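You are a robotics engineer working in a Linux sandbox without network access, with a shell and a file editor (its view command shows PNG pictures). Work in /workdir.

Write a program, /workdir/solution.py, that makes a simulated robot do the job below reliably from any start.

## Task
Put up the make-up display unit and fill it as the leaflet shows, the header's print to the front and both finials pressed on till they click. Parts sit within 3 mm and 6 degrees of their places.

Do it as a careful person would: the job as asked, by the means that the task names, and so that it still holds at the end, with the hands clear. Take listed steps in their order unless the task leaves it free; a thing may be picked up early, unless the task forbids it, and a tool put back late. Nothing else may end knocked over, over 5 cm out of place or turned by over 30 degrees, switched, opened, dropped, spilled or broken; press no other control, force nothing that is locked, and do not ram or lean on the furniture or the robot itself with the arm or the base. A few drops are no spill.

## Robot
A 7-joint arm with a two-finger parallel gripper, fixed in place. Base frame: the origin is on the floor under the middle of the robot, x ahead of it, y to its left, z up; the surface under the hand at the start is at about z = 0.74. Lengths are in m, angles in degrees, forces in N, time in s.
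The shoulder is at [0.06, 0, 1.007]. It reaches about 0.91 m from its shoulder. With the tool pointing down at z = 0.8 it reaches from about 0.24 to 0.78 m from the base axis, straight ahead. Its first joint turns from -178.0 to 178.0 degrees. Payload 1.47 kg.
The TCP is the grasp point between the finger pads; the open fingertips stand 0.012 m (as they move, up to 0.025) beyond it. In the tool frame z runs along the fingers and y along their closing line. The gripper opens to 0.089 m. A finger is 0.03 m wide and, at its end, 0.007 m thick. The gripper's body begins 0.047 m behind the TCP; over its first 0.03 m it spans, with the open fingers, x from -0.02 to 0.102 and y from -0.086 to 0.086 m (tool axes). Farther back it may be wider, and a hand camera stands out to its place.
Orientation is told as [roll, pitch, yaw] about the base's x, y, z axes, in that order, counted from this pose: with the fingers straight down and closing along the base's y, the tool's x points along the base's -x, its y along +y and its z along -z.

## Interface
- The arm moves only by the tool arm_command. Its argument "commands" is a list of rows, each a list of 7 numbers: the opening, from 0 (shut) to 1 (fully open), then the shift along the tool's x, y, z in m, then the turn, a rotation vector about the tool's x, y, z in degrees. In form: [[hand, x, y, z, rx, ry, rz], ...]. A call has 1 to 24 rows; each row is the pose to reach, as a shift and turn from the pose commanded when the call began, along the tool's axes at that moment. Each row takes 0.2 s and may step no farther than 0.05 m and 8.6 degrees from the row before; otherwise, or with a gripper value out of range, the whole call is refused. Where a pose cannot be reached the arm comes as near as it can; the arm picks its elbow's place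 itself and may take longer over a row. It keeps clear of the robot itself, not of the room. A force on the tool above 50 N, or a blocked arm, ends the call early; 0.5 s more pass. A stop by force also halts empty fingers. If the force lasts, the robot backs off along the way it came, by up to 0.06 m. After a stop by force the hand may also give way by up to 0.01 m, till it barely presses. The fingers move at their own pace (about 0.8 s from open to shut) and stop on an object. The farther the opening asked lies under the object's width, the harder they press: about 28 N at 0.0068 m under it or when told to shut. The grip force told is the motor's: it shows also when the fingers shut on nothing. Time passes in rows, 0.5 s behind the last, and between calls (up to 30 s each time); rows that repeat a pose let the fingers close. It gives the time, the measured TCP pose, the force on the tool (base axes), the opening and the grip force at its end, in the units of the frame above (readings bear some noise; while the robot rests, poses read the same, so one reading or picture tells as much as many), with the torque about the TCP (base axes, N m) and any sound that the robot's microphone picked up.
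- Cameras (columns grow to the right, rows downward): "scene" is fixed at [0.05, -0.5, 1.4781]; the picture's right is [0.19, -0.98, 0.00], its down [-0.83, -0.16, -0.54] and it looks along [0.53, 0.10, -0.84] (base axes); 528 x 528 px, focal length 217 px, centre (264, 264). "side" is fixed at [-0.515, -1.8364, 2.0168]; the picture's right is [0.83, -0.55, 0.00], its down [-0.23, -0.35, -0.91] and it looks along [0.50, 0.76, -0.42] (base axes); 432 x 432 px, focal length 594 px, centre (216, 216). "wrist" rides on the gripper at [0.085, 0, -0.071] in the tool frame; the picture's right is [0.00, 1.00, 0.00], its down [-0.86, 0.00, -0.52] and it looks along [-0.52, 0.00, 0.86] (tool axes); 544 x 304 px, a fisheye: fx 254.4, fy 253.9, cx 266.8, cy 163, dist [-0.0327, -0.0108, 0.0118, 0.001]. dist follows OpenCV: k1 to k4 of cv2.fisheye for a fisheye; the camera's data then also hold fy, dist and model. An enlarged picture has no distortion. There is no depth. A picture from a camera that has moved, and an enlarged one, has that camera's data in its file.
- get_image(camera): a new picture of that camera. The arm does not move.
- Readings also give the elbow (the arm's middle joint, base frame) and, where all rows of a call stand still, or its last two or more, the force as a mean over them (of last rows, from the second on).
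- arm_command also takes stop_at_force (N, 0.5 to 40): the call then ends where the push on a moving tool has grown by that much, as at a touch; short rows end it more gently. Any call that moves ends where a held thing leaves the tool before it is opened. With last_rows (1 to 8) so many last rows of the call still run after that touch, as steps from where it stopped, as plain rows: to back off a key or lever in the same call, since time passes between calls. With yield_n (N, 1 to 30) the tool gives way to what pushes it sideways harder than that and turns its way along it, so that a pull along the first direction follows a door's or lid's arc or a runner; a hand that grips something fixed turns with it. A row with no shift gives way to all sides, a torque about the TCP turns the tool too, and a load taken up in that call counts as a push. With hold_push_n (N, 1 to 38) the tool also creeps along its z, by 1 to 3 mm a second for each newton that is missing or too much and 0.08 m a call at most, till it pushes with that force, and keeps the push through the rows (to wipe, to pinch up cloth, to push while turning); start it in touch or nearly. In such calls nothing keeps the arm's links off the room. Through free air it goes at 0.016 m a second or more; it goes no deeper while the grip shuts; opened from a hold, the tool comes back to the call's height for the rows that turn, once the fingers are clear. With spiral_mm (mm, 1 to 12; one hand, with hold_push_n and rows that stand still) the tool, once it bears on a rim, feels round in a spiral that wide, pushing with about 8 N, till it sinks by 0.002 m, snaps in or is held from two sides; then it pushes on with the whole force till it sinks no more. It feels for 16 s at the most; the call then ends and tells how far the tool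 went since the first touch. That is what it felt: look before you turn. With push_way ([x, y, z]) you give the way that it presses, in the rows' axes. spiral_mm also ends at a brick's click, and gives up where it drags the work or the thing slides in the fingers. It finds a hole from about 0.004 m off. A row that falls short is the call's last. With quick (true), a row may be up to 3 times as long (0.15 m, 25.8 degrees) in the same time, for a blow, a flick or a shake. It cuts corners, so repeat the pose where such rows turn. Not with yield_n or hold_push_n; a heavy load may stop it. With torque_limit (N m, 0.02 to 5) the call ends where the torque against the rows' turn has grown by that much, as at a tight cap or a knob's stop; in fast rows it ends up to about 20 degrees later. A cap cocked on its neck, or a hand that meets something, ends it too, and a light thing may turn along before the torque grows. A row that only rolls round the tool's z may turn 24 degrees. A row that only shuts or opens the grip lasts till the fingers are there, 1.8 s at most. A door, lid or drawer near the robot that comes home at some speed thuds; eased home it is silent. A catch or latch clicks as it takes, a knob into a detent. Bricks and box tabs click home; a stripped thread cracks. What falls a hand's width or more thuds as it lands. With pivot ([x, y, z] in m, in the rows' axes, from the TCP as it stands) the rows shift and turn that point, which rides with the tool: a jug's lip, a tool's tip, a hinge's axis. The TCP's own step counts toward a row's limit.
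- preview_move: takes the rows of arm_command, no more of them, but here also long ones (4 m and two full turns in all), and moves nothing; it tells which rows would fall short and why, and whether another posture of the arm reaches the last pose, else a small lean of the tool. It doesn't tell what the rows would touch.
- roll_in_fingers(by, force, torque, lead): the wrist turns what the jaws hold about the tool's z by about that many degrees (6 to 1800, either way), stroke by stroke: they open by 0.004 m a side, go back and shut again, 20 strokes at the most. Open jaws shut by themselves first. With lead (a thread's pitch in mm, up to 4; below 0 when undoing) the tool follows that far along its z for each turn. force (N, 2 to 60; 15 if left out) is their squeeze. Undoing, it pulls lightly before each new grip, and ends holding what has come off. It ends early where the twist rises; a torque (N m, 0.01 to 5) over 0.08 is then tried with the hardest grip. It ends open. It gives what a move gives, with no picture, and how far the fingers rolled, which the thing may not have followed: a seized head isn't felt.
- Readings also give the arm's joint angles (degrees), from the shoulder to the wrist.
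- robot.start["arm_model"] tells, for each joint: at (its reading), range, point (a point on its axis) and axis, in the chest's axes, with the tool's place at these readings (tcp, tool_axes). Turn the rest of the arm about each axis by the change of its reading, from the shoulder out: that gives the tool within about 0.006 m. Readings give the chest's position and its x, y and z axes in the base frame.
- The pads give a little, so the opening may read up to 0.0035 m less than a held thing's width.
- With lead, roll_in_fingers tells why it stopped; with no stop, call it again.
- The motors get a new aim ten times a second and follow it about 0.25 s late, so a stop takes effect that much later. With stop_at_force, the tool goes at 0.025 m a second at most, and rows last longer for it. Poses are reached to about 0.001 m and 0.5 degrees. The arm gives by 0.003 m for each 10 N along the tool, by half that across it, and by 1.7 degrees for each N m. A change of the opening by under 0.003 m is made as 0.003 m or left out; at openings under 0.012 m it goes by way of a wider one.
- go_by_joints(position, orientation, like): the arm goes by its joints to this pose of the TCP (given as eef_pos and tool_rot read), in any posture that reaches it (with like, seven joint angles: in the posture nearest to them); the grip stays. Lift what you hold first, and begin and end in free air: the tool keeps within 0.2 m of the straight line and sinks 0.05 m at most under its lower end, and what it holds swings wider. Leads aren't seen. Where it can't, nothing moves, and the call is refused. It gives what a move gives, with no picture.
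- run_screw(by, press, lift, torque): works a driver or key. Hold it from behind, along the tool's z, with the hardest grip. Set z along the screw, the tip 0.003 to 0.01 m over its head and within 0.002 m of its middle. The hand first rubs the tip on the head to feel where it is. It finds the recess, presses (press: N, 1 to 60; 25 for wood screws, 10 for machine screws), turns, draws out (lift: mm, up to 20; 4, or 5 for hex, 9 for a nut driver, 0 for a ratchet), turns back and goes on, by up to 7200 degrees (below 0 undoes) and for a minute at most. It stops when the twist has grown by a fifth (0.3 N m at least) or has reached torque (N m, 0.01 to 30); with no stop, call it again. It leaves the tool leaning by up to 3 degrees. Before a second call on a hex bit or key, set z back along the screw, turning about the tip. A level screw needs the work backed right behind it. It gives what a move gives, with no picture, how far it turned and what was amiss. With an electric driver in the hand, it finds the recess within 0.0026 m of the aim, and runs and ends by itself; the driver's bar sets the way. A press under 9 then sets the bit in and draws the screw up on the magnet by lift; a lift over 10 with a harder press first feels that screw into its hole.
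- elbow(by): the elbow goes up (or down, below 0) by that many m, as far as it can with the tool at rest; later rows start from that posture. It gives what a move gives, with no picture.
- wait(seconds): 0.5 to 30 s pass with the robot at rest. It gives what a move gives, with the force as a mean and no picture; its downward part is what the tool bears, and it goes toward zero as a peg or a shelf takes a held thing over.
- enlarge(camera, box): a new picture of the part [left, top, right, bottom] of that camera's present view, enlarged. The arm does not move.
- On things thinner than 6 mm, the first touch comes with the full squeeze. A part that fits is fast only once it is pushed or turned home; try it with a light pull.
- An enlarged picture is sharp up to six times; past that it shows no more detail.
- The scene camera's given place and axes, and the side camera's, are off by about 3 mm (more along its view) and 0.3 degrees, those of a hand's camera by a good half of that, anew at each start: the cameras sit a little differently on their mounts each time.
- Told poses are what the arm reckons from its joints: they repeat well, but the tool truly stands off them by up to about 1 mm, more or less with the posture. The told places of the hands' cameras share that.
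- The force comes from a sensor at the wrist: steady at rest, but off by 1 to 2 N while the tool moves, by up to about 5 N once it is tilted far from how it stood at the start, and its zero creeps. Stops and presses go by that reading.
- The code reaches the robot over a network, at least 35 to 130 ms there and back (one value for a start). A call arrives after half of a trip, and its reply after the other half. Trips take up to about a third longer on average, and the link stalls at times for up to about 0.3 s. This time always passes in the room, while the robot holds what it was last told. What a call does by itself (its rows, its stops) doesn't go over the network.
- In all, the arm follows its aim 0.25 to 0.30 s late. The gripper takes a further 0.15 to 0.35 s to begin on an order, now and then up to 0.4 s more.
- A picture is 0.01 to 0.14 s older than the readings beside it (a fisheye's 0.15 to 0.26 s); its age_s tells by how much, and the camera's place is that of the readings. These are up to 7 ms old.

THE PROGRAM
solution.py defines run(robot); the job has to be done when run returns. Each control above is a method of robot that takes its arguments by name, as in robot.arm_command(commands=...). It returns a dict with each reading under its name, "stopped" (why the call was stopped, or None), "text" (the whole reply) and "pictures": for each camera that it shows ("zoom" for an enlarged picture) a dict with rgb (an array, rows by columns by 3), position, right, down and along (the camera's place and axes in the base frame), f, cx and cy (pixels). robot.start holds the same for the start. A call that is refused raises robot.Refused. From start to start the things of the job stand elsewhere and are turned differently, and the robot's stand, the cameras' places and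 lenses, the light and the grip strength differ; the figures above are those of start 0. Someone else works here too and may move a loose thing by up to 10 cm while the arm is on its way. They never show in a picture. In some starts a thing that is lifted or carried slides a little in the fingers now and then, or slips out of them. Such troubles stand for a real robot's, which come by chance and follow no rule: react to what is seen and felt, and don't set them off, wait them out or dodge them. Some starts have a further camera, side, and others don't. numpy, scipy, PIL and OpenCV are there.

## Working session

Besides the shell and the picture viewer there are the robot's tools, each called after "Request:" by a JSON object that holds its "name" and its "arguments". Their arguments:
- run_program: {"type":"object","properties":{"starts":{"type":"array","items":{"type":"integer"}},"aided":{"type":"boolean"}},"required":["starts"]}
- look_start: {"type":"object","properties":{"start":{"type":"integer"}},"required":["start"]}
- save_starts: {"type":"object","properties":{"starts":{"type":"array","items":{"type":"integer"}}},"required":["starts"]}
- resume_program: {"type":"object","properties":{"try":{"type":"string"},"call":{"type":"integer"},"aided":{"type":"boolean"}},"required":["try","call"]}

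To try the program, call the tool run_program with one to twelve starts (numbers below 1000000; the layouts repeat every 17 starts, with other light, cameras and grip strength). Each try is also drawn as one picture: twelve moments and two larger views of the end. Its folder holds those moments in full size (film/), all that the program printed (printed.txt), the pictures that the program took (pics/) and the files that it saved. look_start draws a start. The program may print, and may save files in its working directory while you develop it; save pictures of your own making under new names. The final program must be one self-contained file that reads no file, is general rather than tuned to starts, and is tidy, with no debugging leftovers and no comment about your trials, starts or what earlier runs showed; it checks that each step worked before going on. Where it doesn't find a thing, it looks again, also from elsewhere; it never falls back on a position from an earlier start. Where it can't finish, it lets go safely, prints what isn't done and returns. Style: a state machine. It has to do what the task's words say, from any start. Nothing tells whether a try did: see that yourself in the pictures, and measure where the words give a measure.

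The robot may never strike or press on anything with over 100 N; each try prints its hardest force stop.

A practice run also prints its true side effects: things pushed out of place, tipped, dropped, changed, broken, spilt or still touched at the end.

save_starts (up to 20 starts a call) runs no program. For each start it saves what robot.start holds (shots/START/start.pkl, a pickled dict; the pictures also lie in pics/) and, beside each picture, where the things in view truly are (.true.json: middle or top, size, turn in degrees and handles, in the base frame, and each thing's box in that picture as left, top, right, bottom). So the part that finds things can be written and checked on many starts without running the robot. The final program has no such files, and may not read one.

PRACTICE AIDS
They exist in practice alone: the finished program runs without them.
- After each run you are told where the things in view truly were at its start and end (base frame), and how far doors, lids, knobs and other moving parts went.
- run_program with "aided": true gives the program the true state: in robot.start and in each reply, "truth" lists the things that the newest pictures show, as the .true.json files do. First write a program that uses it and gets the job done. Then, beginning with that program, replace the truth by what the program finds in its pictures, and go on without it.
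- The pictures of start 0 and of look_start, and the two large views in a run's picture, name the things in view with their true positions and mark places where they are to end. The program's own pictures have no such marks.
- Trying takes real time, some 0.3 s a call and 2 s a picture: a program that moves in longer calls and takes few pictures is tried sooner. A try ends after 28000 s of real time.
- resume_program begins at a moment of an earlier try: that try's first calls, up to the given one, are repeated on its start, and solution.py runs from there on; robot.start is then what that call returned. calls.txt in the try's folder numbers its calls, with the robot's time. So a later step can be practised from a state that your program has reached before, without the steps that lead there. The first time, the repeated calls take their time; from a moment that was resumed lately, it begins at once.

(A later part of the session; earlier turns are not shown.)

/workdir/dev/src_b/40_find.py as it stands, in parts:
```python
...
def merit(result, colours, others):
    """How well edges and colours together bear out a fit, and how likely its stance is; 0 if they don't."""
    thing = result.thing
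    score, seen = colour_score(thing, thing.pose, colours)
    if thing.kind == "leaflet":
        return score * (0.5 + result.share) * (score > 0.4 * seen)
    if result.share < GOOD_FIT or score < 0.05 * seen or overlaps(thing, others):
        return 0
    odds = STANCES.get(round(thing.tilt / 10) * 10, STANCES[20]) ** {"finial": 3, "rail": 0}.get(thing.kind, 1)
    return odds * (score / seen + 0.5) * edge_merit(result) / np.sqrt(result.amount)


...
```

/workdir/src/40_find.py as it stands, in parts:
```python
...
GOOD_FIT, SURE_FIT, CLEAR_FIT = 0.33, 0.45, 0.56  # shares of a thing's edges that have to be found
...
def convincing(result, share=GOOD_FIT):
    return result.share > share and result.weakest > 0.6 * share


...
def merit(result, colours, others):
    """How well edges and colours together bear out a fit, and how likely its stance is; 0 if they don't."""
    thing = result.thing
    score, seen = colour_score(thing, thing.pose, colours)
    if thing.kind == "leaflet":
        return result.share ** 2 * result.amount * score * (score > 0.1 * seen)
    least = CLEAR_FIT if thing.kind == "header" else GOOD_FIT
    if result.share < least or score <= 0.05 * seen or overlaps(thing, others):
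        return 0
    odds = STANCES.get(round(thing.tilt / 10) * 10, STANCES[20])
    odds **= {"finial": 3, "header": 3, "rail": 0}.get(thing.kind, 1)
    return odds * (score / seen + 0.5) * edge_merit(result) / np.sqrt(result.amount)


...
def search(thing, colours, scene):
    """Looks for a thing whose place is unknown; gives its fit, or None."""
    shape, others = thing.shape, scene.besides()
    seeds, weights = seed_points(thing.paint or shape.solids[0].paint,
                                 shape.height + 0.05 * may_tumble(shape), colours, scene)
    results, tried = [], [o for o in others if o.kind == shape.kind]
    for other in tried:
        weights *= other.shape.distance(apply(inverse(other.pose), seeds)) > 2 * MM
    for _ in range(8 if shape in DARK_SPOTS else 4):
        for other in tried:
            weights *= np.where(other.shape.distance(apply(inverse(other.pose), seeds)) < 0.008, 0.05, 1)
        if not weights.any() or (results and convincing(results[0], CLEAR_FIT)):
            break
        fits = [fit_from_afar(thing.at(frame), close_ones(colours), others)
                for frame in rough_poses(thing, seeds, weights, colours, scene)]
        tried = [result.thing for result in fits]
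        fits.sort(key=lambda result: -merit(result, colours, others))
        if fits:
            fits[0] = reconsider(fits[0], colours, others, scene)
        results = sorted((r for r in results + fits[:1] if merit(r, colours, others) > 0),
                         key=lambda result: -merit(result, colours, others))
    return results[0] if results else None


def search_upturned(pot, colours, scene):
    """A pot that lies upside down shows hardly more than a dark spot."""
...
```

```bash
cd /workdir && cat src/70_job.py
```

```text
# -------------------------------------------------------------------- the job

# Where the camera stands for the survey and what it looks at.
SURVEY = [((0.47, -0.42), (0.51, -0.42)), ((0.42, -0.20), (0.45, -0.20)), ((0.55, -0.05), (0.55, -0.05)),
          ((0.47, 0.00), (0.30, 0.00)), ((0.43, 0.17), (0.45, 0.17)), ((0.47, 0.42), (0.51, 0.40)),
          ((0.66, 0.44), (0.66, 0.36)), ((0.78, 0.14), (0.66, 0.17)), ((0.78, -0.14), (0.62, -0.14)),
          ((0.71, -0.38), (0.61, -0.37))]
SURVEY_HEIGHT, OVER_ALL = 1.15, 1.035
CALIBRATION = [(1.02, -110), (0.93, -110), (0.93, -40), (0.93, 40), (0.93, 110), (1.02, 110)]  # height, twist
SHUT = 0.3 * MM  # what the opening reads at the most with nothing between the fingers
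HOVER = 0.005  # of a part's foot over the mouth of its seat
LIGHT_TOUCH, DRAG_FORCE, TOUCH, PRESS_FORCE = 3.0, 4.0, 6.0, 42.0
HOME = 3.5 * MM  # how far over its seat's floor a part may seem to stop
HOPS = (0, 1, -1, 0.5, -0.5, 2, -2, 0, 1.5, -1.5)  # where a corner of the header tries for its groove (mm)
RAIL_HOPS = (0, 1, -1, 2, -2, 0)  # and the rail for its slot
BESIDE_GROOVE = 5.8 * MM  # from the middle of a post's groove to the middle of its wall
MOST_SETBACKS, MOST_LOOKS, MOST_ALARMS, MOST_TROUBLES = 9, 3, 2, 25


class State(Enum):
    START = auto()
    SURVEY = auto()
    CHOOSE = auto()
    APPROACH = auto()
    DRAG = auto()
    GRASP = auto()
    CARRY = auto()
    GAUGE = auto()
    ALIGN = auto()
    THREAD = auto()
    INSERT = auto()
    SET_DOWN = auto()
    RELEASE = auto()
    PRESS = auto()
    RECOVER = auto()
    PUT_BACK = auto()
    FINISH = auto()
    DONE = auto()


class Job:
    """Each state has the method of its name, which does its work and gives the next state."""

    def __init__(self, robot):
        self.arm, self.scene = Arm(robot), Scene()
        self.move = None  # what is being done
        self.surveyed = False  # nothing was touched since the last survey
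        self.lost = set()  # the things that were looked for from all sides in vain
        self.clicked = set()  # the seats whose finials are fast
        self.setbacks, self.alarms = Counter(), Counter()  # by the things' names
        self.troubles = 0
        self.faults = (Trouble, robot.Refused, ValueError, LookupError)  # the last two from a senseless picture

    def run(self):
        state = State.START
        while state is not State.DONE:
            try:
                state = getattr(self, state.name.lower())()
            except self.faults as trouble:
                print(f"{state.name.lower()}: {trouble}")
                self.troubles += 1
                if self.move:
                    self.setbacks[self.move.thing.name] += 1
                state = State.DONE if state is State.FINISH else State.RECOVER

    # ---- states

    def start(self):
        tool = self.arm.tool
        self.arm.rows(shifted(tool, np.outer(np.arange(1, 9) / 8, Z) * max(CLEAR_HEIGHT - tool[2, 3], 0)))
        return State.SURVEY

    def survey(self):
        scene, views = self.scene, []
        for attempt in range(MOST_LOOKS):
            views = views[-2 * len(SURVEY):] + self.look_around(attempt)
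            if "base" not in scene.things:
                self.calibrate(views)
            scene.recognise(views)
            missing = {thing.name for thing in scene.missing()}
            if missing <= self.lost:
                break
        self.lost, self.surveyed = missing, True
        return State.CHOOSE if "base" in scene.things else State.FINISH

    def choose(self):
        scene = self.scene
        for seat in self.unclicked():
            self.move = plan_pressing(scene, seat)
            if self.move and self.setbacks[self.move.thing.name] < MOST_SETBACKS:
                self.surveyed = False
                return State.PRESS
        self.move = None
        empty = [seat for seat in SEATS if not scene.occupant(seat)]
        if any(seat.kind == "header" for seat in empty):  # the finials would shut its grooves
            empty = [seat for seat in empty if seat.kind != "finial"]
        placed = [scene.occupant(seat) for seat in SEATS]
        loose = [t for t in scene.besides()
                 if t.kind in PURCHASES and t not in placed and self.setbacks[t.name] < MOST_SETBACKS]
        for step in sorted({seat.step for seat in empty}):
            pairs = [(thing, seat) for seat in empty if seat.step == step and scene.carriers(seat)
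                     for thing in loose if (thing.kind, thing.paint) == (seat.kind, seat.paint)]
            self.move = self.plan(pairs, loose)
            if self.move:
                self.surveyed = False
                return State.APPROACH
            if pairs and not self.surveyed:
                return State.SURVEY
        return State.FINISH if self.surveyed else State.SURVEY

    def approach(self):
        arm, move = self.arm, self.move
        if arm.drift > WOUND_UP:
            self.fly_anew(self.survey_poses(0)[2])
        self.travel(approach(move.pick, LOOK_HEIGHT), opening_for(move.hold))
        self.watch(0.4)
        for _ in range(MOST_LOOKS):
            old = self.scene.things[move.thing.name]
            thing = self.locate(old, arm.close_view(old.corners, 25), loose=True)
            if abs(thing.tilt - old.tilt) > 4 or apart(old.pose, thing.pose)[1] > 15:
                self.setbacks[thing.name] += 1
                return State.CHOOSE
            self.move = move = move._replace(thing=thing, pick=thing.pose @ inverse(old.pose) @ move.pick)
            height = arm.tool[2, 3] - move.pick[2, 3]
            if height < 2 * LOOK_HEIGHT and apart(arm.tool, approach(move.pick, height))[0] < 4 * MM:
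                break
            self.check_room(move.pick)
            arm.come_down_to(approach(move.pick, LOOK_HEIGHT), step=0.03, rest=2)
        return State.GRASP if move.hold.width else State.DRAG

    def drag(self):
        """Draws a thing that can't be taken where it lies into the open."""
        arm, (thing, _, pick, place, *_) = self.arm, self.move
        self.setbacks[thing.name] += 1
        arm.open_to(0)
        arm.go(approach(pick, arm.tool[2, 3] - pick[2, 3]), approach(pick, 2 * HOME), step=0.02)
        if not arm.feel([approach(pick, -3 * HOME)], LIGHT_TOUCH, 0.0015):
            raise Trouble(f"the fingertips didn't meet the {thing.name}")
        arm.wipe(place_of(place) - place_of(pick), DRAG_FORCE)
        arm.go(shifted(arm.tool, (pick[2, 3] + 0.02 - arm.tool[2, 3]) * Z), step=0.012)
        return State.SURVEY

    def grasp(self):
        arm, (thing, hold, pick, *_) = self.arm, self.move
        top = thing.corners[:, 2].max() - pick[2, 3] + fingertip(arm.opening)
        above = approach(pick, min(top + 0.012, arm.tool[2, 3] - pick[2, 3]))
        arm.go(approach(pick, arm.tool[2, 3] - pick[2, 3]), above, step=0.02)
        if arm.feel([above, pick], TOUCH, 0.005):
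            raise Trouble(f"the hand met something on its way down to the {thing.name}")
        off = inverse(pick) @ arm.tool
        arm.open_to(0)
        if not self.has(hold):
            arm.open_to(opening_for(hold))
            raise Trouble(f"the fingers didn't close on the {thing.name}")
        arm.grip = hold.grip @ pose(place_of(off) * [1, 0, 1]) @ turn(turn_of(off) * Y)
        del self.scene.things[thing.name]
        return State.CARRY

    def carry(self):
        arm, seat = self.arm, self.move.seat
        arm.go(shifted(arm.tool, 0.025 * Z), step=0.008)
        self.check_hold()
        self.travel(shifted(self.goal(), ((seat.depth if seat else 0) + HOVER) * Z))
        self.watch(0.2)
        if not seat:
            return State.SET_DOWN
        return State.GAUGE if seat.kind == "header" else State.ALIGN

    def gauge(self):
        """Rests the header on the posts to feel how far it has slid in the fingers: the camera sees it edge on."""
        arm, across = self.arm, self.seat_pose()[:3, 1]
        self.look_at_seat()
        aside = np.copysign(BESIDE_GROOVE, across @ (SHOULDER - place_of(arm.tool))) * across
        resting = shifted(self.goal(), self.move.seat.depth * Z + aside)
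        arm.go(shifted(resting, (arm.tool[2, 3] - resting[2, 3]) * Z), step=0.012)
        if not arm.feel([shifted(resting, -2 * HOME * Z)], LIGHT_TOUCH, 0.0015):
            raise Trouble("the header didn't meet the posts")
        self.note_slide(resting)
        arm.go(shifted(arm.tool, 2 * HOVER * Z), step=0.004, rest=2)
        return State.ALIGN

    def align(self):
        arm, seat = self.arm, self.move.seat
        for look in range(2 * MOST_LOOKS):
            if not self.look_at_seat() and look == 1:
                arm.go(shifted(arm.tool, LOOK_HEIGHT * Z), step=0.012, rest=2)
                self.look_at_seat()
            hover = shifted(self.goal(), (seat.depth + HOVER) * Z)
            distance, angle = apart(self.held.pose, arm.within_reach(hover) @ inverse(arm.grip))
            if distance < 1.5 * MM and angle < 0.7:
                return State.THREAD if seat.kind == "header" else State.INSERT
            self.check_room(self.goal())
            arm.go(shifted(hover, max(arm.tool[2, 3] - hover[2, 3], HOVER) * Z), step=0.012)
            if arm.feel([hover], TOUCH, 0.005, rest=2):
                arm.go(shifted(arm.tool, 0.02 * Z), step=0.012, rest=2)
        raise Trouble(f"the {self.move.thing.name} didn't come to rest over its seat")

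    def thread(self):
        """Leads the header's corners into the grooves one after the other.

        The posts rock in their sockets and would follow a corner that rubs on
        them, so a corner that doesn't go in is lifted before it tries again.
        """
        arm, half = self.arm, self.move.thing.shape.halves[0, 0]
        mouth = shifted(self.seat_pose(), self.move.seat.depth * Z)
        side = np.sign(mouth[:3, 0] @ (SHOULDER - posture(arm.tool).wrist))

        def tool_at(outward, first, second):
            """From how far the first corner is pushed outward, and each corner's (across, up), in mm."""
            corner, other = np.array([side * half, 0, 0]), np.array([-side * half, 0, 0])
            shift, reach = np.array([side * outward, *first]) * MM, np.array([side * outward, *second]) * MM
            tilt = swing(other - corner, other + reach - corner - shift)
            return mouth @ shifted(turned_about(np.eye(4), corner, tilt), shift) @ arm.grip

        def lower(high, low):
            for hop in HOPS:
                arm.go(high(hop), step=0.004)
                if not arm.feel([low(hop)], LIGHT_TOUCH, 0.0012):
                    return hop
                arm.go(high(hop), step=0.004)
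            raise Trouble("the header doesn't find the grooves")

        found = lower(lambda hop: tool_at(-2.5, (hop, 4), (0, 17)), lambda hop: tool_at(-2.5, (hop, -8), (0, 5)))
        lower(lambda hop: tool_at(1.5, (found, -8), (hop, 5)), lambda hop: tool_at(1.5, (found, -8), (hop, -8)))
        return State.INSERT

    def insert(self):
        """Lowers the part into its seat. The rail would tip over an end that bears, so it first tries lengthwise."""
        arm, seat, goal = self.arm, self.move.seat, self.goal()
        height, clicks = arm.tool[2, 3] - goal[2, 3], arm.clicks
        for count, hop in enumerate(RAIL_HOPS if seat.kind == "rail" else (0,)):
            aim = shifted(goal, hop * MM * self.seat_pose()[:3, 0])
            if count:
                arm.go(shifted(aim, height * Z), step=0.004)
            arm.feel([shifted(aim, (height - MM) * Z), shifted(aim, -HOME * Z)], TOUCH, 0.002)
            if arm.tool[2, 3] - goal[2, 3] < HOME:
                break
        else:
            arm.worm_down(12)
        if seat.kind == "header" and arm.tool[2, 3] - goal[2, 3] < seat.depth / 3:  # only its floor stops it so deep
            self.note_slide(goal)
            return State.RELEASE
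        if arm.clicks > clicks:
            self.clicked.add(seat.name)
        if arm.tool[2, 3] - goal[2, 3] < HOME:
            return State.RELEASE
        self.setbacks[self.move.thing.name] += 1
        arm.go(shifted(arm.tool, (goal[2, 3] + seat.depth + 2 * HOVER - arm.tool[2, 3]) * Z), step=0.008, rest=2)
        if self.setbacks[self.move.thing.name] % 3 == 0:
            raise Trouble(f"the {self.move.thing.name} doesn't go into its seat")
        return State.ALIGN

    def set_down(self):
        arm = self.arm
        self.look_at_held(arm.close_view(self.held.corners))
        goal = self.goal()
        self.check_room(goal)
        arm.go(shifted(goal, (arm.tool[2, 3] - goal[2, 3]) * Z), step=0.02)
        touched = (arm.feel([shifted(goal, 8 * MM * Z)], TOUCH, 0.005)
                   or arm.feel([shifted(goal, -4 * MM * Z)], LIGHT_TOUCH, 0.0015))
        if not touched or arm.tool[2, 3] - goal[2, 3] > 4 * MM:
            raise Trouble(f"the {self.move.thing.name} didn't meet the ground where it should")
        return State.RELEASE

    def release(self):
        arm, move = self.arm, self.move
        self.check_hold()
        self.scene.put(self.held)
        arm.grip = None
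        arm.open_to(opening_for(move.hold))
        thing = self.scene.things[move.thing.name]
        rise = thing.corners[:, 2].max() - arm.tool[2, 3] + fingertip(arm.opening) + 0.015
        arm.go(shifted(arm.tool, max(rise, 0.03) * Z), step=0.012, rest=2)
        self.locate(thing, arm.close_view(thing.corners, 25), [self.seat_pose()] if move.seat else [], loose=True)
        if not (move.seat and self.scene.occupant(move.seat)):
            self.setbacks[thing.name] += 1
        return State.CHOOSE

    def press(self):
        """Presses a finial on with the tips of the shut fingers."""
        arm, (thing, hold, _, tool, seat, _) = self.arm, self.move
        self.travel(shifted(tool, 0.02 * Z), 0.035)
        for post in self.scene.carriers(seat):
            self.locate(post, arm.close_view(post.corners))
        tool = self.seat_pose() @ hold.grip
        arm.open_to(0)
        arm.go(shifted(tool, 0.02 * Z), shifted(tool, 2 * HOME * Z), step=0.008)
        if arm.press(PRESS_FORCE):
            self.clicked.add(seat.name)
        else:
            self.setbacks[thing.name] += 2
        arm.go(shifted(tool, 0.03 * Z), step=0.008)
        return State.CHOOSE

    def recover(self):
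        if self.arm.grip is not None:
            self.arm.open_to(0)
            if self.arm.width > SHUT:
                return State.PUT_BACK
        self.arm.grip = self.move = None
        return State.SURVEY if self.troubles < MOST_TROUBLES else State.FINISH

    def put_back(self):
        """Returns the held thing to where it was taken; if that fails, it is lowered where it is."""
        arm, move = self.arm, self.move
        try:
            self.travel(shifted(move.pick, 0.03 * Z))
            self.look_at_held(arm.close_view(self.held.corners))
            back = move.pick @ inverse(move.hold.grip) @ arm.grip
            arm.come_down_to(shifted(back, 0.03 * Z), step=0.02)
        except self.faults as trouble:
            print(f"put_back: {trouble}")
        if arm.width > SHUT:
            arm.feel([shifted(arm.tool, (TABLE_Z - self.held.corners[:, 2].min() - HOME) * Z)], LIGHT_TOUCH, 0.002)
            self.scene.put(self.held)
        arm.grip = None
        arm.open_to(max(arm.width, move.hold.width) + SLACK_OPENING)
        return State.RECOVER

    def finish(self):
        undone = [seat.name for seat in SEATS if "base" not in self.scene.things or not self.scene.occupant(seat)]
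        undone += [f"{seat.name} (no click)" for seat in self.unclicked()] if "base" in self.scene.things else []
        print("Not in place: " + ", ".join(undone) if undone else "The display unit is up and filled.")
        self.fly(self.survey_poses(0)[2])
        return State.DONE

    # ---- planning

    def plan(self, pairs, loose):
        """The next move for these things and seats: one that gets a thing on, else one that makes room for that."""
        for makeshift in (False, True):
            for scene in self.scene.doubted(dict(pairs)):
                if move := self.plan_onward(scene, pairs, makeshift):
                    return move
            hindrances = [other for pair in pairs for other in self.hindrances(scene, pair, loose, makeshift)]
            moves = (plan_aside(s, other, makeshift) for other in hindrances for s in self.scene.doubted([other]))
            if move := next(filter(None, moves), None):
                return move
        stuck = (thing for thing in [*dict(pairs), *hindrances] if not plan_aside(scene, thing, True))
        return next(filter(None, (plan_dragging(self.scene, thing) for thing in stuck if thing.kind != "header")), None)

    def plan_onward(self, scene, pairs, makeshift):
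        """The best move into a seat, else a step on the way to one."""
        moves = []
        for thing, seat in pairs:
            moves += filter(None, [plan_seating(scene, thing, seat)])
            if moves and moves[-1].mark > ROOMY:
                break
        things = {thing: seat for thing, seat in pairs if thing.kind != "header"}
        if all(move.mark < FAIR - 2 * self.setbacks[move.thing.name] for move in moves):
            standing = filter(None, (plan_standing(scene, thing, makeshift) for thing in things))
            moves += [move for move in standing
                      if move.thing.tilt > 10 or plan_seating(scene, after(move), things[move.thing])]
        if not moves:
            moves += filter(None, (plan_laying(scene, thing, makeshift, seat)
                                   for thing, seat in things.items() if thing.tilt > 10))
        return max(moves, key=lambda move: move.mark + 3 * (move.seat is not None), default=None)

    def hindrances(self, scene, pair, loose, makeshift):
        """The loose things that keep a thing from getting on toward its seat."""
        thing, seat = pair
        ends = np.array([thing.middle, place_of(scene.seat_pose(seat))])
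        gaps = {other: np.linalg.norm(ends - other.middle, axis=1).min() - other.shape.radius - thing.shape.radius
                for other in loose if other is not thing and other.kind != "header"}
        near = sorted((other for other in gaps if gaps[other] < 0.07), key=gaps.get)
        if not (near and self.plan_onward(scene.without(*near), [pair], makeshift)):
            return []
        return [other for other in near if self.plan_onward(scene.without(other), [pair], makeshift)] or near

    def unclicked(self):
        return [seat for seat in SEATS
                if seat.kind == "finial" and self.scene.occupant(seat) and seat.name not in self.clicked]

    def seat_pose(self):
        move = self.move
        frame = self.scene.seat_pose(move.seat)
        if frame is None:
            raise Trouble(f"what carries the {move.seat.name} isn't in place")
        return turned_like(move.thing.shape, frame, after(move).pose)

    def goal(self):
        """The tool's pose when the held thing is where it is going. A slight tilt is left as it is."""
        move = self.move
        frame = self.seat_pose() if move.seat else after(move).pose
        tilt = swing(frame[:3, 2], self.held.pose[:3, 2])
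        if np.linalg.norm(tilt) < 0.6 and apart(frame, self.held.pose)[0] < 0.12:
            frame = pose(place_of(frame), (turn(tilt) @ frame)[:3, :3])
        return frame @ self.arm.grip

    def check_room(self, tool):
        relief = Relief(self.scene.with_heap_lower(HEAP_DOUBTS[-1]), self.move.thing.name)
        if relief.lack(tool[None], hand_around(self.move.hold), [(0, 0)]).max() > 0:
            raise Trouble(f"there is no room for the hand at the {self.move.thing.name}")

    # ---- moving

    @property
    def held(self):
        return self.move.thing.at(self.arm.tool @ inverse(self.arm.grip))

    def has(self, hold):
        return max(hold.width - 4.5 * MM, SHUT) < self.arm.width < hold.width + 3 * MM

    def check_hold(self):
        if not self.has(self.move.hold):
            raise Trouble(f"the {self.move.thing.name} slipped out of the fingers")

    def note_slide(self, tool):
        """The upright thing in the fingers bears where it should with the tool at that pose."""
        self.check_hold()
        slid = self.arm.tool[2, 3] - tool[2, 3]
        if abs(slid) > 2 * MM:
            self.arm.grip = shifted(self.arm.grip, slid * Z)

    def travel(self, goal, opening=None):
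        """Takes the hand, and what it holds, over everything to a pose straight above the goal."""
        arm = self.arm
        points = hand_points(round(arm.width, 3), round(arm.width if opening is None else opening, 3))
        if arm.grip is not None:
            points = np.vstack([points, apply(inverse(arm.grip), surface(self.move.thing.shape))])
        path = Relief(self.scene).route(arm.tool, goal, points[::2], laden=arm.grip is not None)
        if path is None:
            raise Trouble("the arm has no free way there")
        if apart(arm.tool, path[0])[0] > 0.005:
            arm.go(path[0], step=0.03)
        arm.keep_elbow_up()
        arm.opening = arm.opening if opening is None else opening
        arm.go(*path[1:], rest=2)

    def fly(self, goal):
        """Takes the empty hand to a pose high over the table."""
        arm = self.arm
        if arm.tool[2, 3] > OVER_ALL and arm.width > 0.08 and arm.jump(goal):
            return
        try:
            self.travel(goal, FULL_OPENING)
        except Trouble:
            if not self.fly_anew(goal):
                raise

    def fly_anew(self, goal):
        """The same from any posture, which is put right on the way; tells whether it could."""
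        self.arm.withdraw()
        self.arm.open_to(FULL_OPENING)
        return self.arm.tool[2, 3] > OVER_ALL and self.arm.jump(goal)

    # ---- looking

    @staticmethod
    def survey_poses(attempt):
        """Later attempts look from a little to the side."""
        aside = 0.05 * (0, 1, -1)[attempt]
        poses = [looking([x - abs(aside) * (x > 0.6), y + aside, SURVEY_HEIGHT], [*target, TABLE_Z + 0.02],
                         0.3 * bearing(np.array([x, y]))) for (x, y), target in SURVEY]
        return [p for p in poses if reachable(p)]

    def look_around(self, attempt):
        poses, views = self.survey_poses(attempt), []
        first = int(apart(self.arm.tool, np.array(poses))[0].argmin())
        for tool in poses[first:] + poses[:first]:
            self.fly(tool)
            views += [self.arm.wide_view(), self.arm.close_view()]
        return views

    def calibrate(self, views):
        """Finds the base and, from pictures of it, the camera's true place on the hand."""
        arm, base = self.arm, self.scene.find_base(views)
        if base:
            close = []
            for height, twist in CALIBRATION:
                place = np.r_[base.middle[:2], height]
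                self.travel(shifted(leaning(np.zeros(3), bearing(place - SHOULDER) + 180 + twist), place))
                close.append(arm.close_view(base.corners))
            base, arm.mount = calibrate(base, close, arm.mount)
            self.scene.put(base)
            for view in views:
                view.mount_at(arm.mount)

    def watch(self, radius):
        """Checks that the things in sight around the hand still are where they were."""
        view = self.arm.wide_view()
        colours = [Colours(view, self.scene.grey)]
        for thing in self.scene.besides():
            if (thing.kind in ("leaflet", "header") or self.alarms[thing.name] >= MOST_ALARMS
                    or np.linalg.norm(thing.middle - place_of(view.tool)) > radius):
                continue
            others = self.hiding(thing)
            share, seen = paint_seen(thing, colours, others)
            if seen > 0.15 and share < 0.12:
                result = fit(thing, [view], others, 0.002, (1, 1, 1, 1, 1, 1))
                if result.amount > 15 and result.share < GOOD_FIT:
                    self.alarms[thing.name] += 1
                    raise Trouble(f"the {thing.name} isn't where it was")

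    def hiding(self, thing):
        """All that may stand between the camera and a thing."""
        held = [] if self.arm.grip is None else [self.held]
        return [other for other in self.scene.besides() + held if other.name != thing.name]

    def locate(self, thing, view, alternatives=(), loose=False):
        """Brings a thing's pose up to date from a close picture, unless that shows too little of it."""
        others = self.hiding(thing)

        def fits(frames):
            starts = [(levelled(f), SETTLED) if thing.at(f).tilt < 1.5 else (f, (3, 3, 1, 2, 2, 3)) for f in frames]
            return [fit(thing.at(frame), [view], others, reach, slack)
                    for (frame, slack), reach in product(starts, (0.002, 0.005))]

        results = fits([thing.pose, *alternatives])
        if results[0].amount < IN_SIGHT:
            return thing
        result = first_or_better(results)
        if loose and (result.weakest < CLEAR_FIT or thing.kind == "rail"):
            result = first_or_better([result] + fits(slid_poses(thing)))
        if loose and thing.kind != "header" and not convincing(result, CLEAR_FIT):
            result = reconsider(result, [Colours(view, self.scene.grey)], others, self.scene)
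            result = result._replace(thing=self.scene.settled(result.thing, [view]))
        if not convincing(result, SURE_FIT if loose else GOOD_FIT):
            raise Trouble(f"the {thing.name} isn't where it was")
        thing = result.thing
        self.scene.put(by_its_pin(thing, [view], others) if thing.kind == "post" and thing.tilt > 10 else thing)
        return self.scene.things[thing.name]

    def look_at_held(self, view):
        """Brings the grip up to date; tells whether the picture allowed that."""
        self.check_hold()
        thing = self.move.thing.at(view.tool @ inverse(self.arm.grip))
        result = fit_held(thing, view, self.hiding(thing))
        if result:
            self.arm.grip = inverse(result.thing.pose) @ view.tool
        return result is not None

    def look_at_seat(self):
        """Sees the held part and what carries its seat in the same picture.

        The header hides the posts.
        """
        seat, held = self.move.seat, self.held
        mouth = held.at(shifted(self.goal() @ inverse(self.arm.grip), seat.depth * Z))
        view = self.arm.close_view(np.vstack([held.corners, mouth.corners]), 20)
        seen = self.look_at_held(view)
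        for carrier in self.scene.carriers(seat) if seat.kind != "header" else ():
            self.locate(carrier, view)
        return seen


def run(robot):
    Job(robot).run()
```

```bash
cat /tmp/bash_jobs.1000/b14383a88352/stdout /tmp/bash_jobs.1000/b14383a88352/stderr; cat /workdir/dev/simplan.py
```

```text
034_start211 1 31.6s missing ['header'] | leaflet [257  41 131] -91 0.88/0.76 col 0.63 | mat [   0 -290    4] -90 0.57/0.42 | mat [ 17 287   4] -92 0.75/0.72
034_start212 1 29.4s missing ['header'] | leaflet [286 -19 130] -79 0.86/0.69 col 0.38 | mat [  -1 -290    4] 90 0.58/0.48 | mat [ -5 292   4] -95 0.68/0.60
034_start213 1 33.6s missing ['header'] | leaflet [247 -64 130] -97 0.68/0.50 BAD col 0.61 | mat [   0 -296    4] 93 0.61/0.49 | mat [ -7 291   4] -90 0.81/0.78
034_start215 1 37.2s missing ['header'] | leaflet [251 -20 132] -104 0.76/0.63 col 0.52 | mat [  -8 -289    4] 90 0.54/0.44 | mat [ -6 291   4] 90 0.50/0.35
034_start216 1 36.9s missing ['header'] | leaflet [270 -58 133] -80 0.75/0.55 col 0.61 | mat [   5 -295    4] 87 0.48/0.33 | mat [-35 300   4] 87 0.59/0.46
034_start217 1 34.1s missing ['header'] | leaflet [253   7 132] -95 0.78/0.69 col 0.67 | mat [  20 -292    4] 89 0.56/0.45 | mat [  0 290   4] 90 0.63/0.58
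035_start218 1 35.7s missing ['header'] | leaflet [275  60 131] -93 0.81/0.72 col 0.69 | mat [   0 -290    4] 90 0.51/0.42 | mat [ 18 305   4] 86 0.63/0.57
035_start219 1 37.9s missing ['header'] | leaflet [242   2 131] -96 0.69/0.58 col 0.61 | mat [   1 -290    4] -90 0.54/0.40 | mat [  2 302   4] 89 0.59/0.51
035_start220 1 29.8s missing ['header'] | leaflet [286 -17 131] -96 0.72/0.46 BAD col 0.70 | mat [   8 -290    4] 89 0.64/0.54 | mat [ -5 288   4] -91 0.75/0.68
035_start221 1 31.0s missing ['header'] | leaflet [261  -3 131] -105 0.84/0.75 col 0.47 | mat [   5 -294    4] 91 0.50/0.40 | mat [-41 313   4] -100 0.67/0.63
035_start222 1 33.8s missing ['header'] | leaflet [291  17 131] -90 0.78/0.62 col 0.48 | mat [   0 -290    4] -90 0.55/0.39 | mat [ 19 288   4] 91 0.60/0.48
035_start224 1 31.1s missing ['header'] | leaflet [222  33 131] -98 0.81/0.67 col 0.24 | mat [ -38 -281    4] -90 0.51/0.43 | mat [-22 301   4] -86 0.66/0.61
036_start227 1 21.1s missing ['header'] | leaflet [247  45 132] -89 0.88/0.82 col 0.80 | mat [  -8 -315    4] -84 0.59/0.49 | mat [-27 309   4] -83 0.75/0.69
036_start5001 1 28.1s missing ['header'] | leaflet [222  34 131] -98 0.83/0.75 col 0.52 | mat [ -37 -281    4] -90 0.56/0.46 | mat [-22 301   4] 94 0.71/0.67
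036_start6123 1 40.8s missing ['header'] | leaflet [222  34 130] -97 0.79/0.67 col 0.36 | mat [ -37 -281    4] -90 0.50/0.39 | mat [-23 301   4] 94 0.66/0.61
036_start7345 1 27.6s missing ['header'] | leaflet [291  18 131] -89 0.89/0.86 col 0.50 | mat [   1 -290    4] -90 0.56/0.38 | mat [ 19 288   4] 91 0.62/0.52
036_start8567 1 28.3s missing ['header'] | leaflet [285 -19 131] -96 0.78/0.68 col 0.49 | mat [   7 -290    4] 88 0.56/0.46 | mat [ -3 288   4] -92 0.67/0.61
042_start306 1 32.9s missing ['header'] | leaflet [261  -3 132] -105 0.83/0.74 col 0.42 | mat [   5 -294    4] 91 0.50/0.39 | mat [-42 314   4] -100 0.64/0.60
042_start309 1 29.1s missing ['header'] | leaflet [222  34 131] -98 0.82/0.72 col 0.39 | mat [ -37 -281    4] -90 0.51/0.41 | mat [-22 300   4] -86 0.67/0.61
042_start312 1 50.7s missing ['header'] | leaflet [246  45 131] -89 0.87/0.76 col 0.65 | mat [  -8 -315    4] -84 0.54/0.42 | mat [-27 309   4] -83 0.74/0.67
042_start318 1 29.1s missing ['header'] | leaflet [271 -61 130] -81 0.71/0.50 BAD col 0.64 | mat [   3 -295    4] 87 0.56/0.44 | mat [-33 300   4] 87 0.67/0.54
043_start1021 1 31.1s missing ['header'] | leaflet [291  18 131] -89 0.91/0.87 col 0.72 | mat [   1 -290    4] 90 0.59/0.43 | mat [ 19 289   4] 91 0.68/0.60
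043_start1022 1 28.8s missing ['header'] | leaflet [284  20 131] -85 0.78/0.65 col 0.60 | mat [  18 -295    4] 93 0.59/0.46 | mat [ -1 316   4] 85 0.68/0.56
043_start1023 1 29.4s missing ['header'] | leaflet [222  33 131] -98 0.82/0.69 col 0.54 | mat [ -38 -281    4] -90 0.57/0.48 | mat [-22 301   4] -86 0.72/0.68
044_start1026 1 26.7s missing ['header'] | leaflet [247  45 131] -89 0.90/0.84 col 0.76 | mat [  -7 -315    4] -84 0.58/0.50 | mat [-28 309   4] 97 0.78/0.74
044_start1027 1 30.3s missing ['header'] | leaflet [258  40 130] -91 0.80/0.64 col 0.40 | mat [   0 -291    4] -90 0.49/0.35 | mat [ 17 287   4] -92 0.69/0.65
044_start1029 1 32.0s missing ['header'] | leaflet [247 -63 131] -97 0.77/0.59 col 0.69 | mat [   2 -296    4] -87 0.64/0.49 | mat [ -8 291   4] -90 0.83/0.82
044_start1031 1 28.3s missing ['header'] | leaflet [252 -20 131] -104 0.79/0.74 col 0.65 | mat [  -8 -289    4] 90 0.61/0.50 | mat [ -7 291   4] 90 0.62/0.53
045_start1034 1 31.7s missing ['header'] | leaflet [274  59 132] -93 0.85/0.77 col 0.63 | mat [   0 -290    4] 90 0.55/0.44 | mat [ 19 305   4] -94 0.68/0.62
045_start1035 1 44.7s missing ['header'] | leaflet [242   0 132] -96 0.75/0.65 col 0.66 | mat [  -1 -290    4] -90 0.59/0.46 | mat [  4 302   4] 89 0.62/0.53
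057_start31577 1 40.2s missing ['header'] | leaflet [286 -19 131] -79 0.82/0.73 col 0.42 | mat [  -1 -290    4] -90 0.58/0.46 | mat [ -4 292   4] -95 0.69/0.61
057_start64250 1 30.3s missing ['header'] | leaflet [258  41 131] -91 0.79/0.58 col 0.60 | mat [   0 -290    4] -90 0.58/0.42 | mat [ 17 287   4] -92 0.74/0.69
057_start75386 1 24.4s missing ['header'] | leaflet [286 -18 132] -79 0.88/0.78 col 0.49 | mat [  -1 -290    4] -90 0.62/0.51 | mat [ -5 292   4] -94 0.74/0.65
50 time 30.342 50.7
0 (261,-3,-105;.84) (261,-3,-105;.83) (261,-3,-105;.91)
1 (291,17,-90;.78) (291,18,-89;.89) (291,18,-89;.91)
2 (285,19,-85;.86) (284,20,-85;.78)
3 (222,33,-98;.81) (222,34,-98;.83) (222,34,-97;.79) (222,34,-98;.82) (222,33,-98;.82)
4 (314,-28,-101;.67) (313,-29,-101;.72) (313,-29,-101;.78)
5 (241,-67,-95;.89) (242,-66,-95;.90)
6 (247,45,-89;.88) (246,45,-89;.87) (247,45,-89;.90)
7 (257,41,-91;.88) (258,40,-91;.80) (258,41,-91;.79)
8 (286,-19,-79;.86) (286,-17,-78;.88) (286,-19,-79;.82) (286,-18,-79;.88)
9 (247,-64,-97;.68) (247,-63,-97;.77)
10 (266,-62,-93;.92) (266,-60,-93;.85)
11 (251,-20,-104;.76) (252,-20,-104;.79) (251,-19,-104;.70)
12 (270,-58,-80;.75) (271,-61,-81;.71) (271,-60,-81;.84) (269,-61,-81;.79)
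13 (253,7,-95;.78) (251,7,-95;.78) (252,7,-95;.83)
14 (275,60,-93;.81) (274,59,-93;.85) (275,59,-93;.83)
15 (242,2,-96;.69) (242,0,-96;.75)
16 (286,-17,-96;.72) (285,-19,-96;.78) (285,-19,-96;.87)
exec(open('/workdir/dev/common.py').read())
class R: start={}
def step(j,tool):
    sc=j.scene; j.surveyed=True
    if j.choose() is not State.APPROACH: return None
    m=j.move; up=approach(m.pick,LOOK_HEIGHT); pts=hand_around(m.hold)
    r1=Relief(sc).route(tool,up,pts[::2],False); del sc.things[m.thing.name]
    r2=Relief(sc).route(shifted(m.pick,0.025*Z),shifted(m.place,((m.seat.depth if m.seat else 0)+HOVER)*Z),np.vstack([pts,apply(inverse(m.hold.grip),surface(m.thing.shape))])[::2],True)
    sc.put(after(m) if m.hold.width else m.thing.at(rested(m.thing.shape,after(m).pose,sc)))
    if not m.seat: j.setbacks[m.thing.name]+=1
    return m,f"{m.thing.name}{'' if m.seat else '>DRAG%s'%(place_of(m.place-m.pick)[:2]*1000).round() if not m.hold.width else '>down' if sc.things[m.thing.name].tilt>45 else '>up'} m{m.mark:.1f} l{m.hold.lean}"+' NOROUTE1'*(r1 is None)+' NOROUTE2'*(r2 is None)+('' if r2 is None or (c:=-Relief(sc.without(sc.things[m.thing.name])).lack(r2,apply(inverse(m.hold.grip),surface(m.thing.shape)),[(5,0)])[0]*1000).min()>30 else f' NORoom {c.min():.0f}@{c.argmin()}/{len(c)} end {c[-1]:.0f}')
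if __name__=='__main__':
  for s in map(int,sys.argv[1].split(',')):
    j=Job(R()); j.scene=sc=sv_scene(s); j.clicked={s.name for s in SEATS}; t0=time.time(); out=[]; tool=Job.survey_poses(0)[2]
    for _ in range(40):
        r=step(j,tool)
        if not r: break
        m,txt=r; tool=shifted(m.place,0.04*Z)
        if m.mark<float(os.environ.get('M',4)) or not m.seat or 'NOR' in txt or m.hold.lean>15 or m.thing.kind=='header': out.append(txt+(' off%.0f'%(m.hold.grip[0,3]*1000) if m.thing.kind=='header' else ''))
    print(s,'%.0fs'%(time.time()-t0),'UNDONE',[x.name for x in SEATS if not sc.occupant(x)],[x.name for x in SEATS[-2:] if sc.occupant(x) and not plan_pressing(sc,x)],'; '.join(out),flush=True)
```

```bash
cd /workdir && python3 - <<'E'
p='src/40_find.py'; s=open(p).read()
s=s.replace('''    least = CLEAR_FIT if thing.kind == "header" else GOOD_FIT
    if result.share < least or score''','''    if result.share < GOOD_FIT or score''')
s=s.replace('''    return results[0] if results else None


def search_upturned''','''    return next((result for result in results if shape.kind != "header" or convincing(result, SURE_FIT)), None)


def search_upturned''')
open(p,'w').write(s)
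E
cat src/*.py > dev/cand_d.py; awk 'length>120' dev/cand_d.py; RUNS='0[35][47]*' timeout 570 python3 dev/fixt.py cand_d "(1,)" nolikely > v/x.txt; cut -c1-100 v/x.txt; cat dev/common.py; cat dev/reseed.py | head -40; ls sv | head -80
```

```text
034_start211 1 28.3s missing [] | header [  98 -290   58] -90 0.87/0.75 | leaflet [257  41 131] -91 
034_start212 1 29.3s missing ['header'] | leaflet [286 -19 130] -79 0.86/0.69 col 0.38 | mat [  -1 -
034_start213 1 30.9s missing [] | header [  98 -291   58] -87 0.89/0.85 | leaflet [247 -64 130] -97 
034_start214 1 18.3s missing [] | header [ 124 -304   58] -94 0.89/0.80 | leaflet [266 -62 131] -93 
034_start215 1 36.1s missing [] | header [  89 -289   58] -90 0.69/0.55 | leaflet [251 -20 132] -104
034_start216 1 33.1s missing [] | header [ 103 -298   60] -92 0.70/0.46 | leaflet [270 -58 133] -80 
034_start217 1 28.8s missing [] | header [ 117 -293   58] -91 0.89/0.79 | leaflet [253   7 132] -95 
057_start20411 1 31.7s missing [] | header [  90 -289   58] -90 0.74/0.63 | leaflet [251 -19 132] -1
057_start31577 1 39.6s missing [] | header [  96 -290   56] -90 0.74/0.58 | leaflet [286 -19 131] -7
057_start42803 1 26.9s missing [] | header [  96 -290   58] -90 0.91/0.86 | leaflet [275  59 132] -9
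057_start53919 1 23.6s missing [] | header [  99 -300   58] -93 0.90/0.85 | leaflet [269 -61 131] -8
057_start64250 1 27.4s missing [] | header [  97 -290   58] -90 0.90/0.78 | leaflet [258  41 131] -9
057_start75386 1 21.0s missing [] | header [  97 -290   58] -90 0.89/0.77 | leaflet [286 -18 132] -7
057_start86492 1 25.3s missing [] | header [ 117 -293   58] -91 0.90/0.84 | leaflet [252   7 132] -9
import pickle,glob,os,sys,time,json
_g=globals()
for f in sorted(glob.glob('/workdir/src/*.py')): exec(compile(open(f).read(),f,'exec'),_g)
np.set_printoptions(precision=4,suppress=True,linewidth=200)
def overlay(view,things,others=(),scale=1,reach=None):
    im=cv2.resize(view.rgb,None,fx=scale,fy=scale,interpolation=cv2.INTER_CUBIC).copy()
    for t in things:
        idx=visible_outline(view,t,[o for o in list(things)+list(others) if o is not t])
        if not len(idx): continue
        m=match_edges(view,t,idx,reach or 0.001)
        for p,w,s,o,px in zip(view.project(m.points),m.weight,m.strength,m.offsets,m.pixel):
            good=s>0.3 and abs(o)<max(0.0006,px)
            cv2.circle(im,tuple(int(round(x*16)) for x in (p+0.5)*scale-0.5),int(12*max(1,scale*0.7)),(0,255,0) if good else (255,0,0),-1,cv2.LINE_AA,4)
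    return im
def sheet(ims,path,cols=3):
    H=max(i.shape[0] for i in ims); W=max(i.shape[1] for i in ims); rows=-(-len(ims)//cols)
    M=np.zeros((H*rows,W*min(cols,len(ims)),3),np.uint8)
    for j,i in enumerate(ims): M[H*(j//cols):H*(j//cols)+i.shape[0],W*(j%cols):W*(j%cols)+i.shape[1]]=i
    cv2.imwrite(path,M[...,::-1])
def load_survey(s,kinds='z',mount=None):
    f=sorted(glob.glob(f'/workdir/runs/00[78]_start{s}/out.pkl'))[-1]
    o=pickle.load(open(f,'rb'))[0]
    tr={}
    for c in o.values():
        for t in c['truth'] or []: tr[(t['name'],tuple(t['centre']))]=t
    return [View(o[f'{k}{j}'],0.0888,CAMERA_MOUNT if mount is None else mount) for k in kinds for j in range(8)],list(tr.values())
def truth_things(tr):
    out=[]
    for t in tr:
        n=t['name']; kind={'tester unit base':'base','lipstick rail':'rail','grooved post':'post'}.get(n,n.split()[-1]); paint=n.split()[0] if kind in('lipstick','pot','bottle') else None
        sh=SHAPES[kind]; th=Thing(n,sh,pose(t['centre'])@turn([0,0,t['yaw']])@pose([0,0,-sh.height/2]),paint); th.t=t; out.append(th)
    return out
def load_run_survey(run,n=1):
    d=pickle.load(open(f'/workdir/runs/{run}/dbg/survey{n}.pk','rb')); return [View(p,0.0888,d['mount']) for p in d['pics']],d
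def unpack(p):
    sc=Scene(); th,sc.table,sc.heap=p
    for n,(k,P,paint,h) in th.items(): sc.put(Thing(n,HOLDER_MAT if h else SHAPES[k],P,paint))
    return sc
def load_snap(run,pat='*_choose',i=0):
    d=pickle.load(open(sorted(glob.glob(f'/workdir/runs/{run}/dbg/{pat}.pkl'))[i],'rb')); sc=unpack(d['scene']); sc.grey=d['grey']; return sc,d
def load_pics(run,kind='zoom'):
    return sorted(glob.glob(f'/workdir/runs/{run}/pics/*_{kind}.json'),key=lambda f:int(os.path.basename(f).split('_')[0]))
def load_view(f,opening=0.0888,mount=None):
    d=json.load(open(f)); d['rgb']=cv2.imread(f[:-5]+'.png')[...,::-1].copy(); return View(d,opening,CAMERA_MOUNT if mount is None else mount)
def desc(P): return f'{(place_of(P)*1000).round(1)} tilt {angle_between(P[:3,2],Z):.1f} yaw {bearing(P[:3,0]):.1f}'
def mdesc(m): d=inverse(CAMERA_MOUNT)@m; return f'{(place_of(d)*1000).round(2)} {turn_of(d).round(2)}'
import re
TRUTH={}
for l in open('/workdir/truth_all.txt'): pass
def first_base(run):
    return unpack(pickle.load(open(f'/workdir/runs/{run}/dbg/survey1.pk','rb'))['scene']).things['base']
def layout_truth(s):
    out=[];on=False
    for l in open('/workdir/truth_all.txt'):
        if l.startswith('=='): on=int(l.split()[1])==s%17; continue
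        m=on and re.match(r'\s+(.*?) (\[.*?\]) (\[.*?\]) (\S+) (\S+)',l)
        if m: out.append(dict(name=m[1],centre=eval(m[2]),yaw=float(m[4]),tilt=float(m[5])))
    return out
def load_sv(s):
    d=pickle.load(open(f'/workdir/sv/{s}.pk','rb')); sc=Scene()
    if d['base'] is not None: sc.put(Thing('base',SHAPES['base'],d['base']))
    return [View(p,0.0888,d['mount']) for p in d['pics']],sc
def pack(sc): return ({n:(t.kind,t.pose,t.paint,t.shape is HOLDER_MAT) for n,t in sc.things.items()},sc.table,sc.heap)
def sv_scene(s): return unpack(pickle.load(open(f'/workdir/sv/scene{s}.pkl','rb')))
import os; os.environ['OMP_NUM_THREADS']=os.environ['OPENBLAS_NUM_THREADS']='1'
import sys; sys.path[:0]=['/workdir','/workdir/dev']
from resurvey import *
from multiprocessing import Pool
cv2.setNumThreads(1)
def one(a):
    run,seed,w=a
    c,f=table(run); scene=Scene(); scene.rng=np.random.default_rng(seed)
    views=[View(load(x),w,CAMERA_MOUNT) for x in f[:20]]
    base=scene.find_base(views); close=[View(load(x),w,CAMERA_MOUNT) for x in f[20:26]]
    base,mount=calibrate(base,close,CAMERA_MOUNT); scene.put(base)
    for v in views: v.mount_at(mount)
    scene.recognise(views)
    return f"{run} {seed} {w} missing {[t.name for t in scene.missing()]} | "+' | '.join(desc(t) for t in scene.besides() if t.kind in('leaflet','mat','header'))
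if __name__=='__main__':
    jobs=[(sys.argv[1],0,w) for w in (0.0888,0.0889,0.0886)]+[(sys.argv[1],s,0.0888) for s in range(1,int(sys.argv[2]))]
    with Pool(os.cpu_count()) as p:
        for s in p.imap(one,jobs): print(s,flush=True)
1.pk
10.pk
11.pk
12.pk
13.pk
16.pk
1700.pk
1701.pk
1702.pk
1703.pk
1704.pk
1705.pk
1706.pk
1707.pk
1708.pk
1709.pk
1710.pk
1711.pk
1712.pk
1713.pk
1714.pk
1715.pk
1716.pk
18.pk
2.pk
21.pk
22.pk
23.pk
3.pk
4.pk
5.pk
6.pk
7.pk
8.pk
9.pk
cal_034_start211.pk
cal_034_start212.pk
cal_034_start213.pk
cal_034_start214.pk
cal_034_start215.pk
cal_034_start216.pk
cal_034_start217.pk
cal_035_start218.pk
cal_035_start219.pk
cal_035_start220.pk
cal_035_start221.pk
cal_035_start222.pk
cal_035_start223.pk
cal_035_start224.pk
cal_036_start225.pk
cal_036_start226.pk
cal_036_start227.pk
cal_036_start5001.pk
cal_036_start6123.pk
cal_036_start7345.pk
cal_036_start8567.pk
cal_042_start306.pk
cal_042_start309.pk
cal_042_start310.pk
cal_042_start312.pk
cal_042_start318.pk
cal_043_start1020.pk
cal_043_start1021.pk
cal_043_start1022.pk
cal_043_start1023.pk
cal_043_start1024.pk
cal_043_start1025.pk
cal_044_start1026.pk
cal_044_start1027.pk
cal_044_start1028.pk
cal_044_start1029.pk
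cal_044_start1030.pk
cal_044_start1031.pk
cal_045_start1032.pk
cal_045_start1033.pk
cal_045_start1034.pk
cal_045_start1035.pk
cal_045_start1036.pk
cal_057_start20411.pk
cal_057_start31577.pk
```

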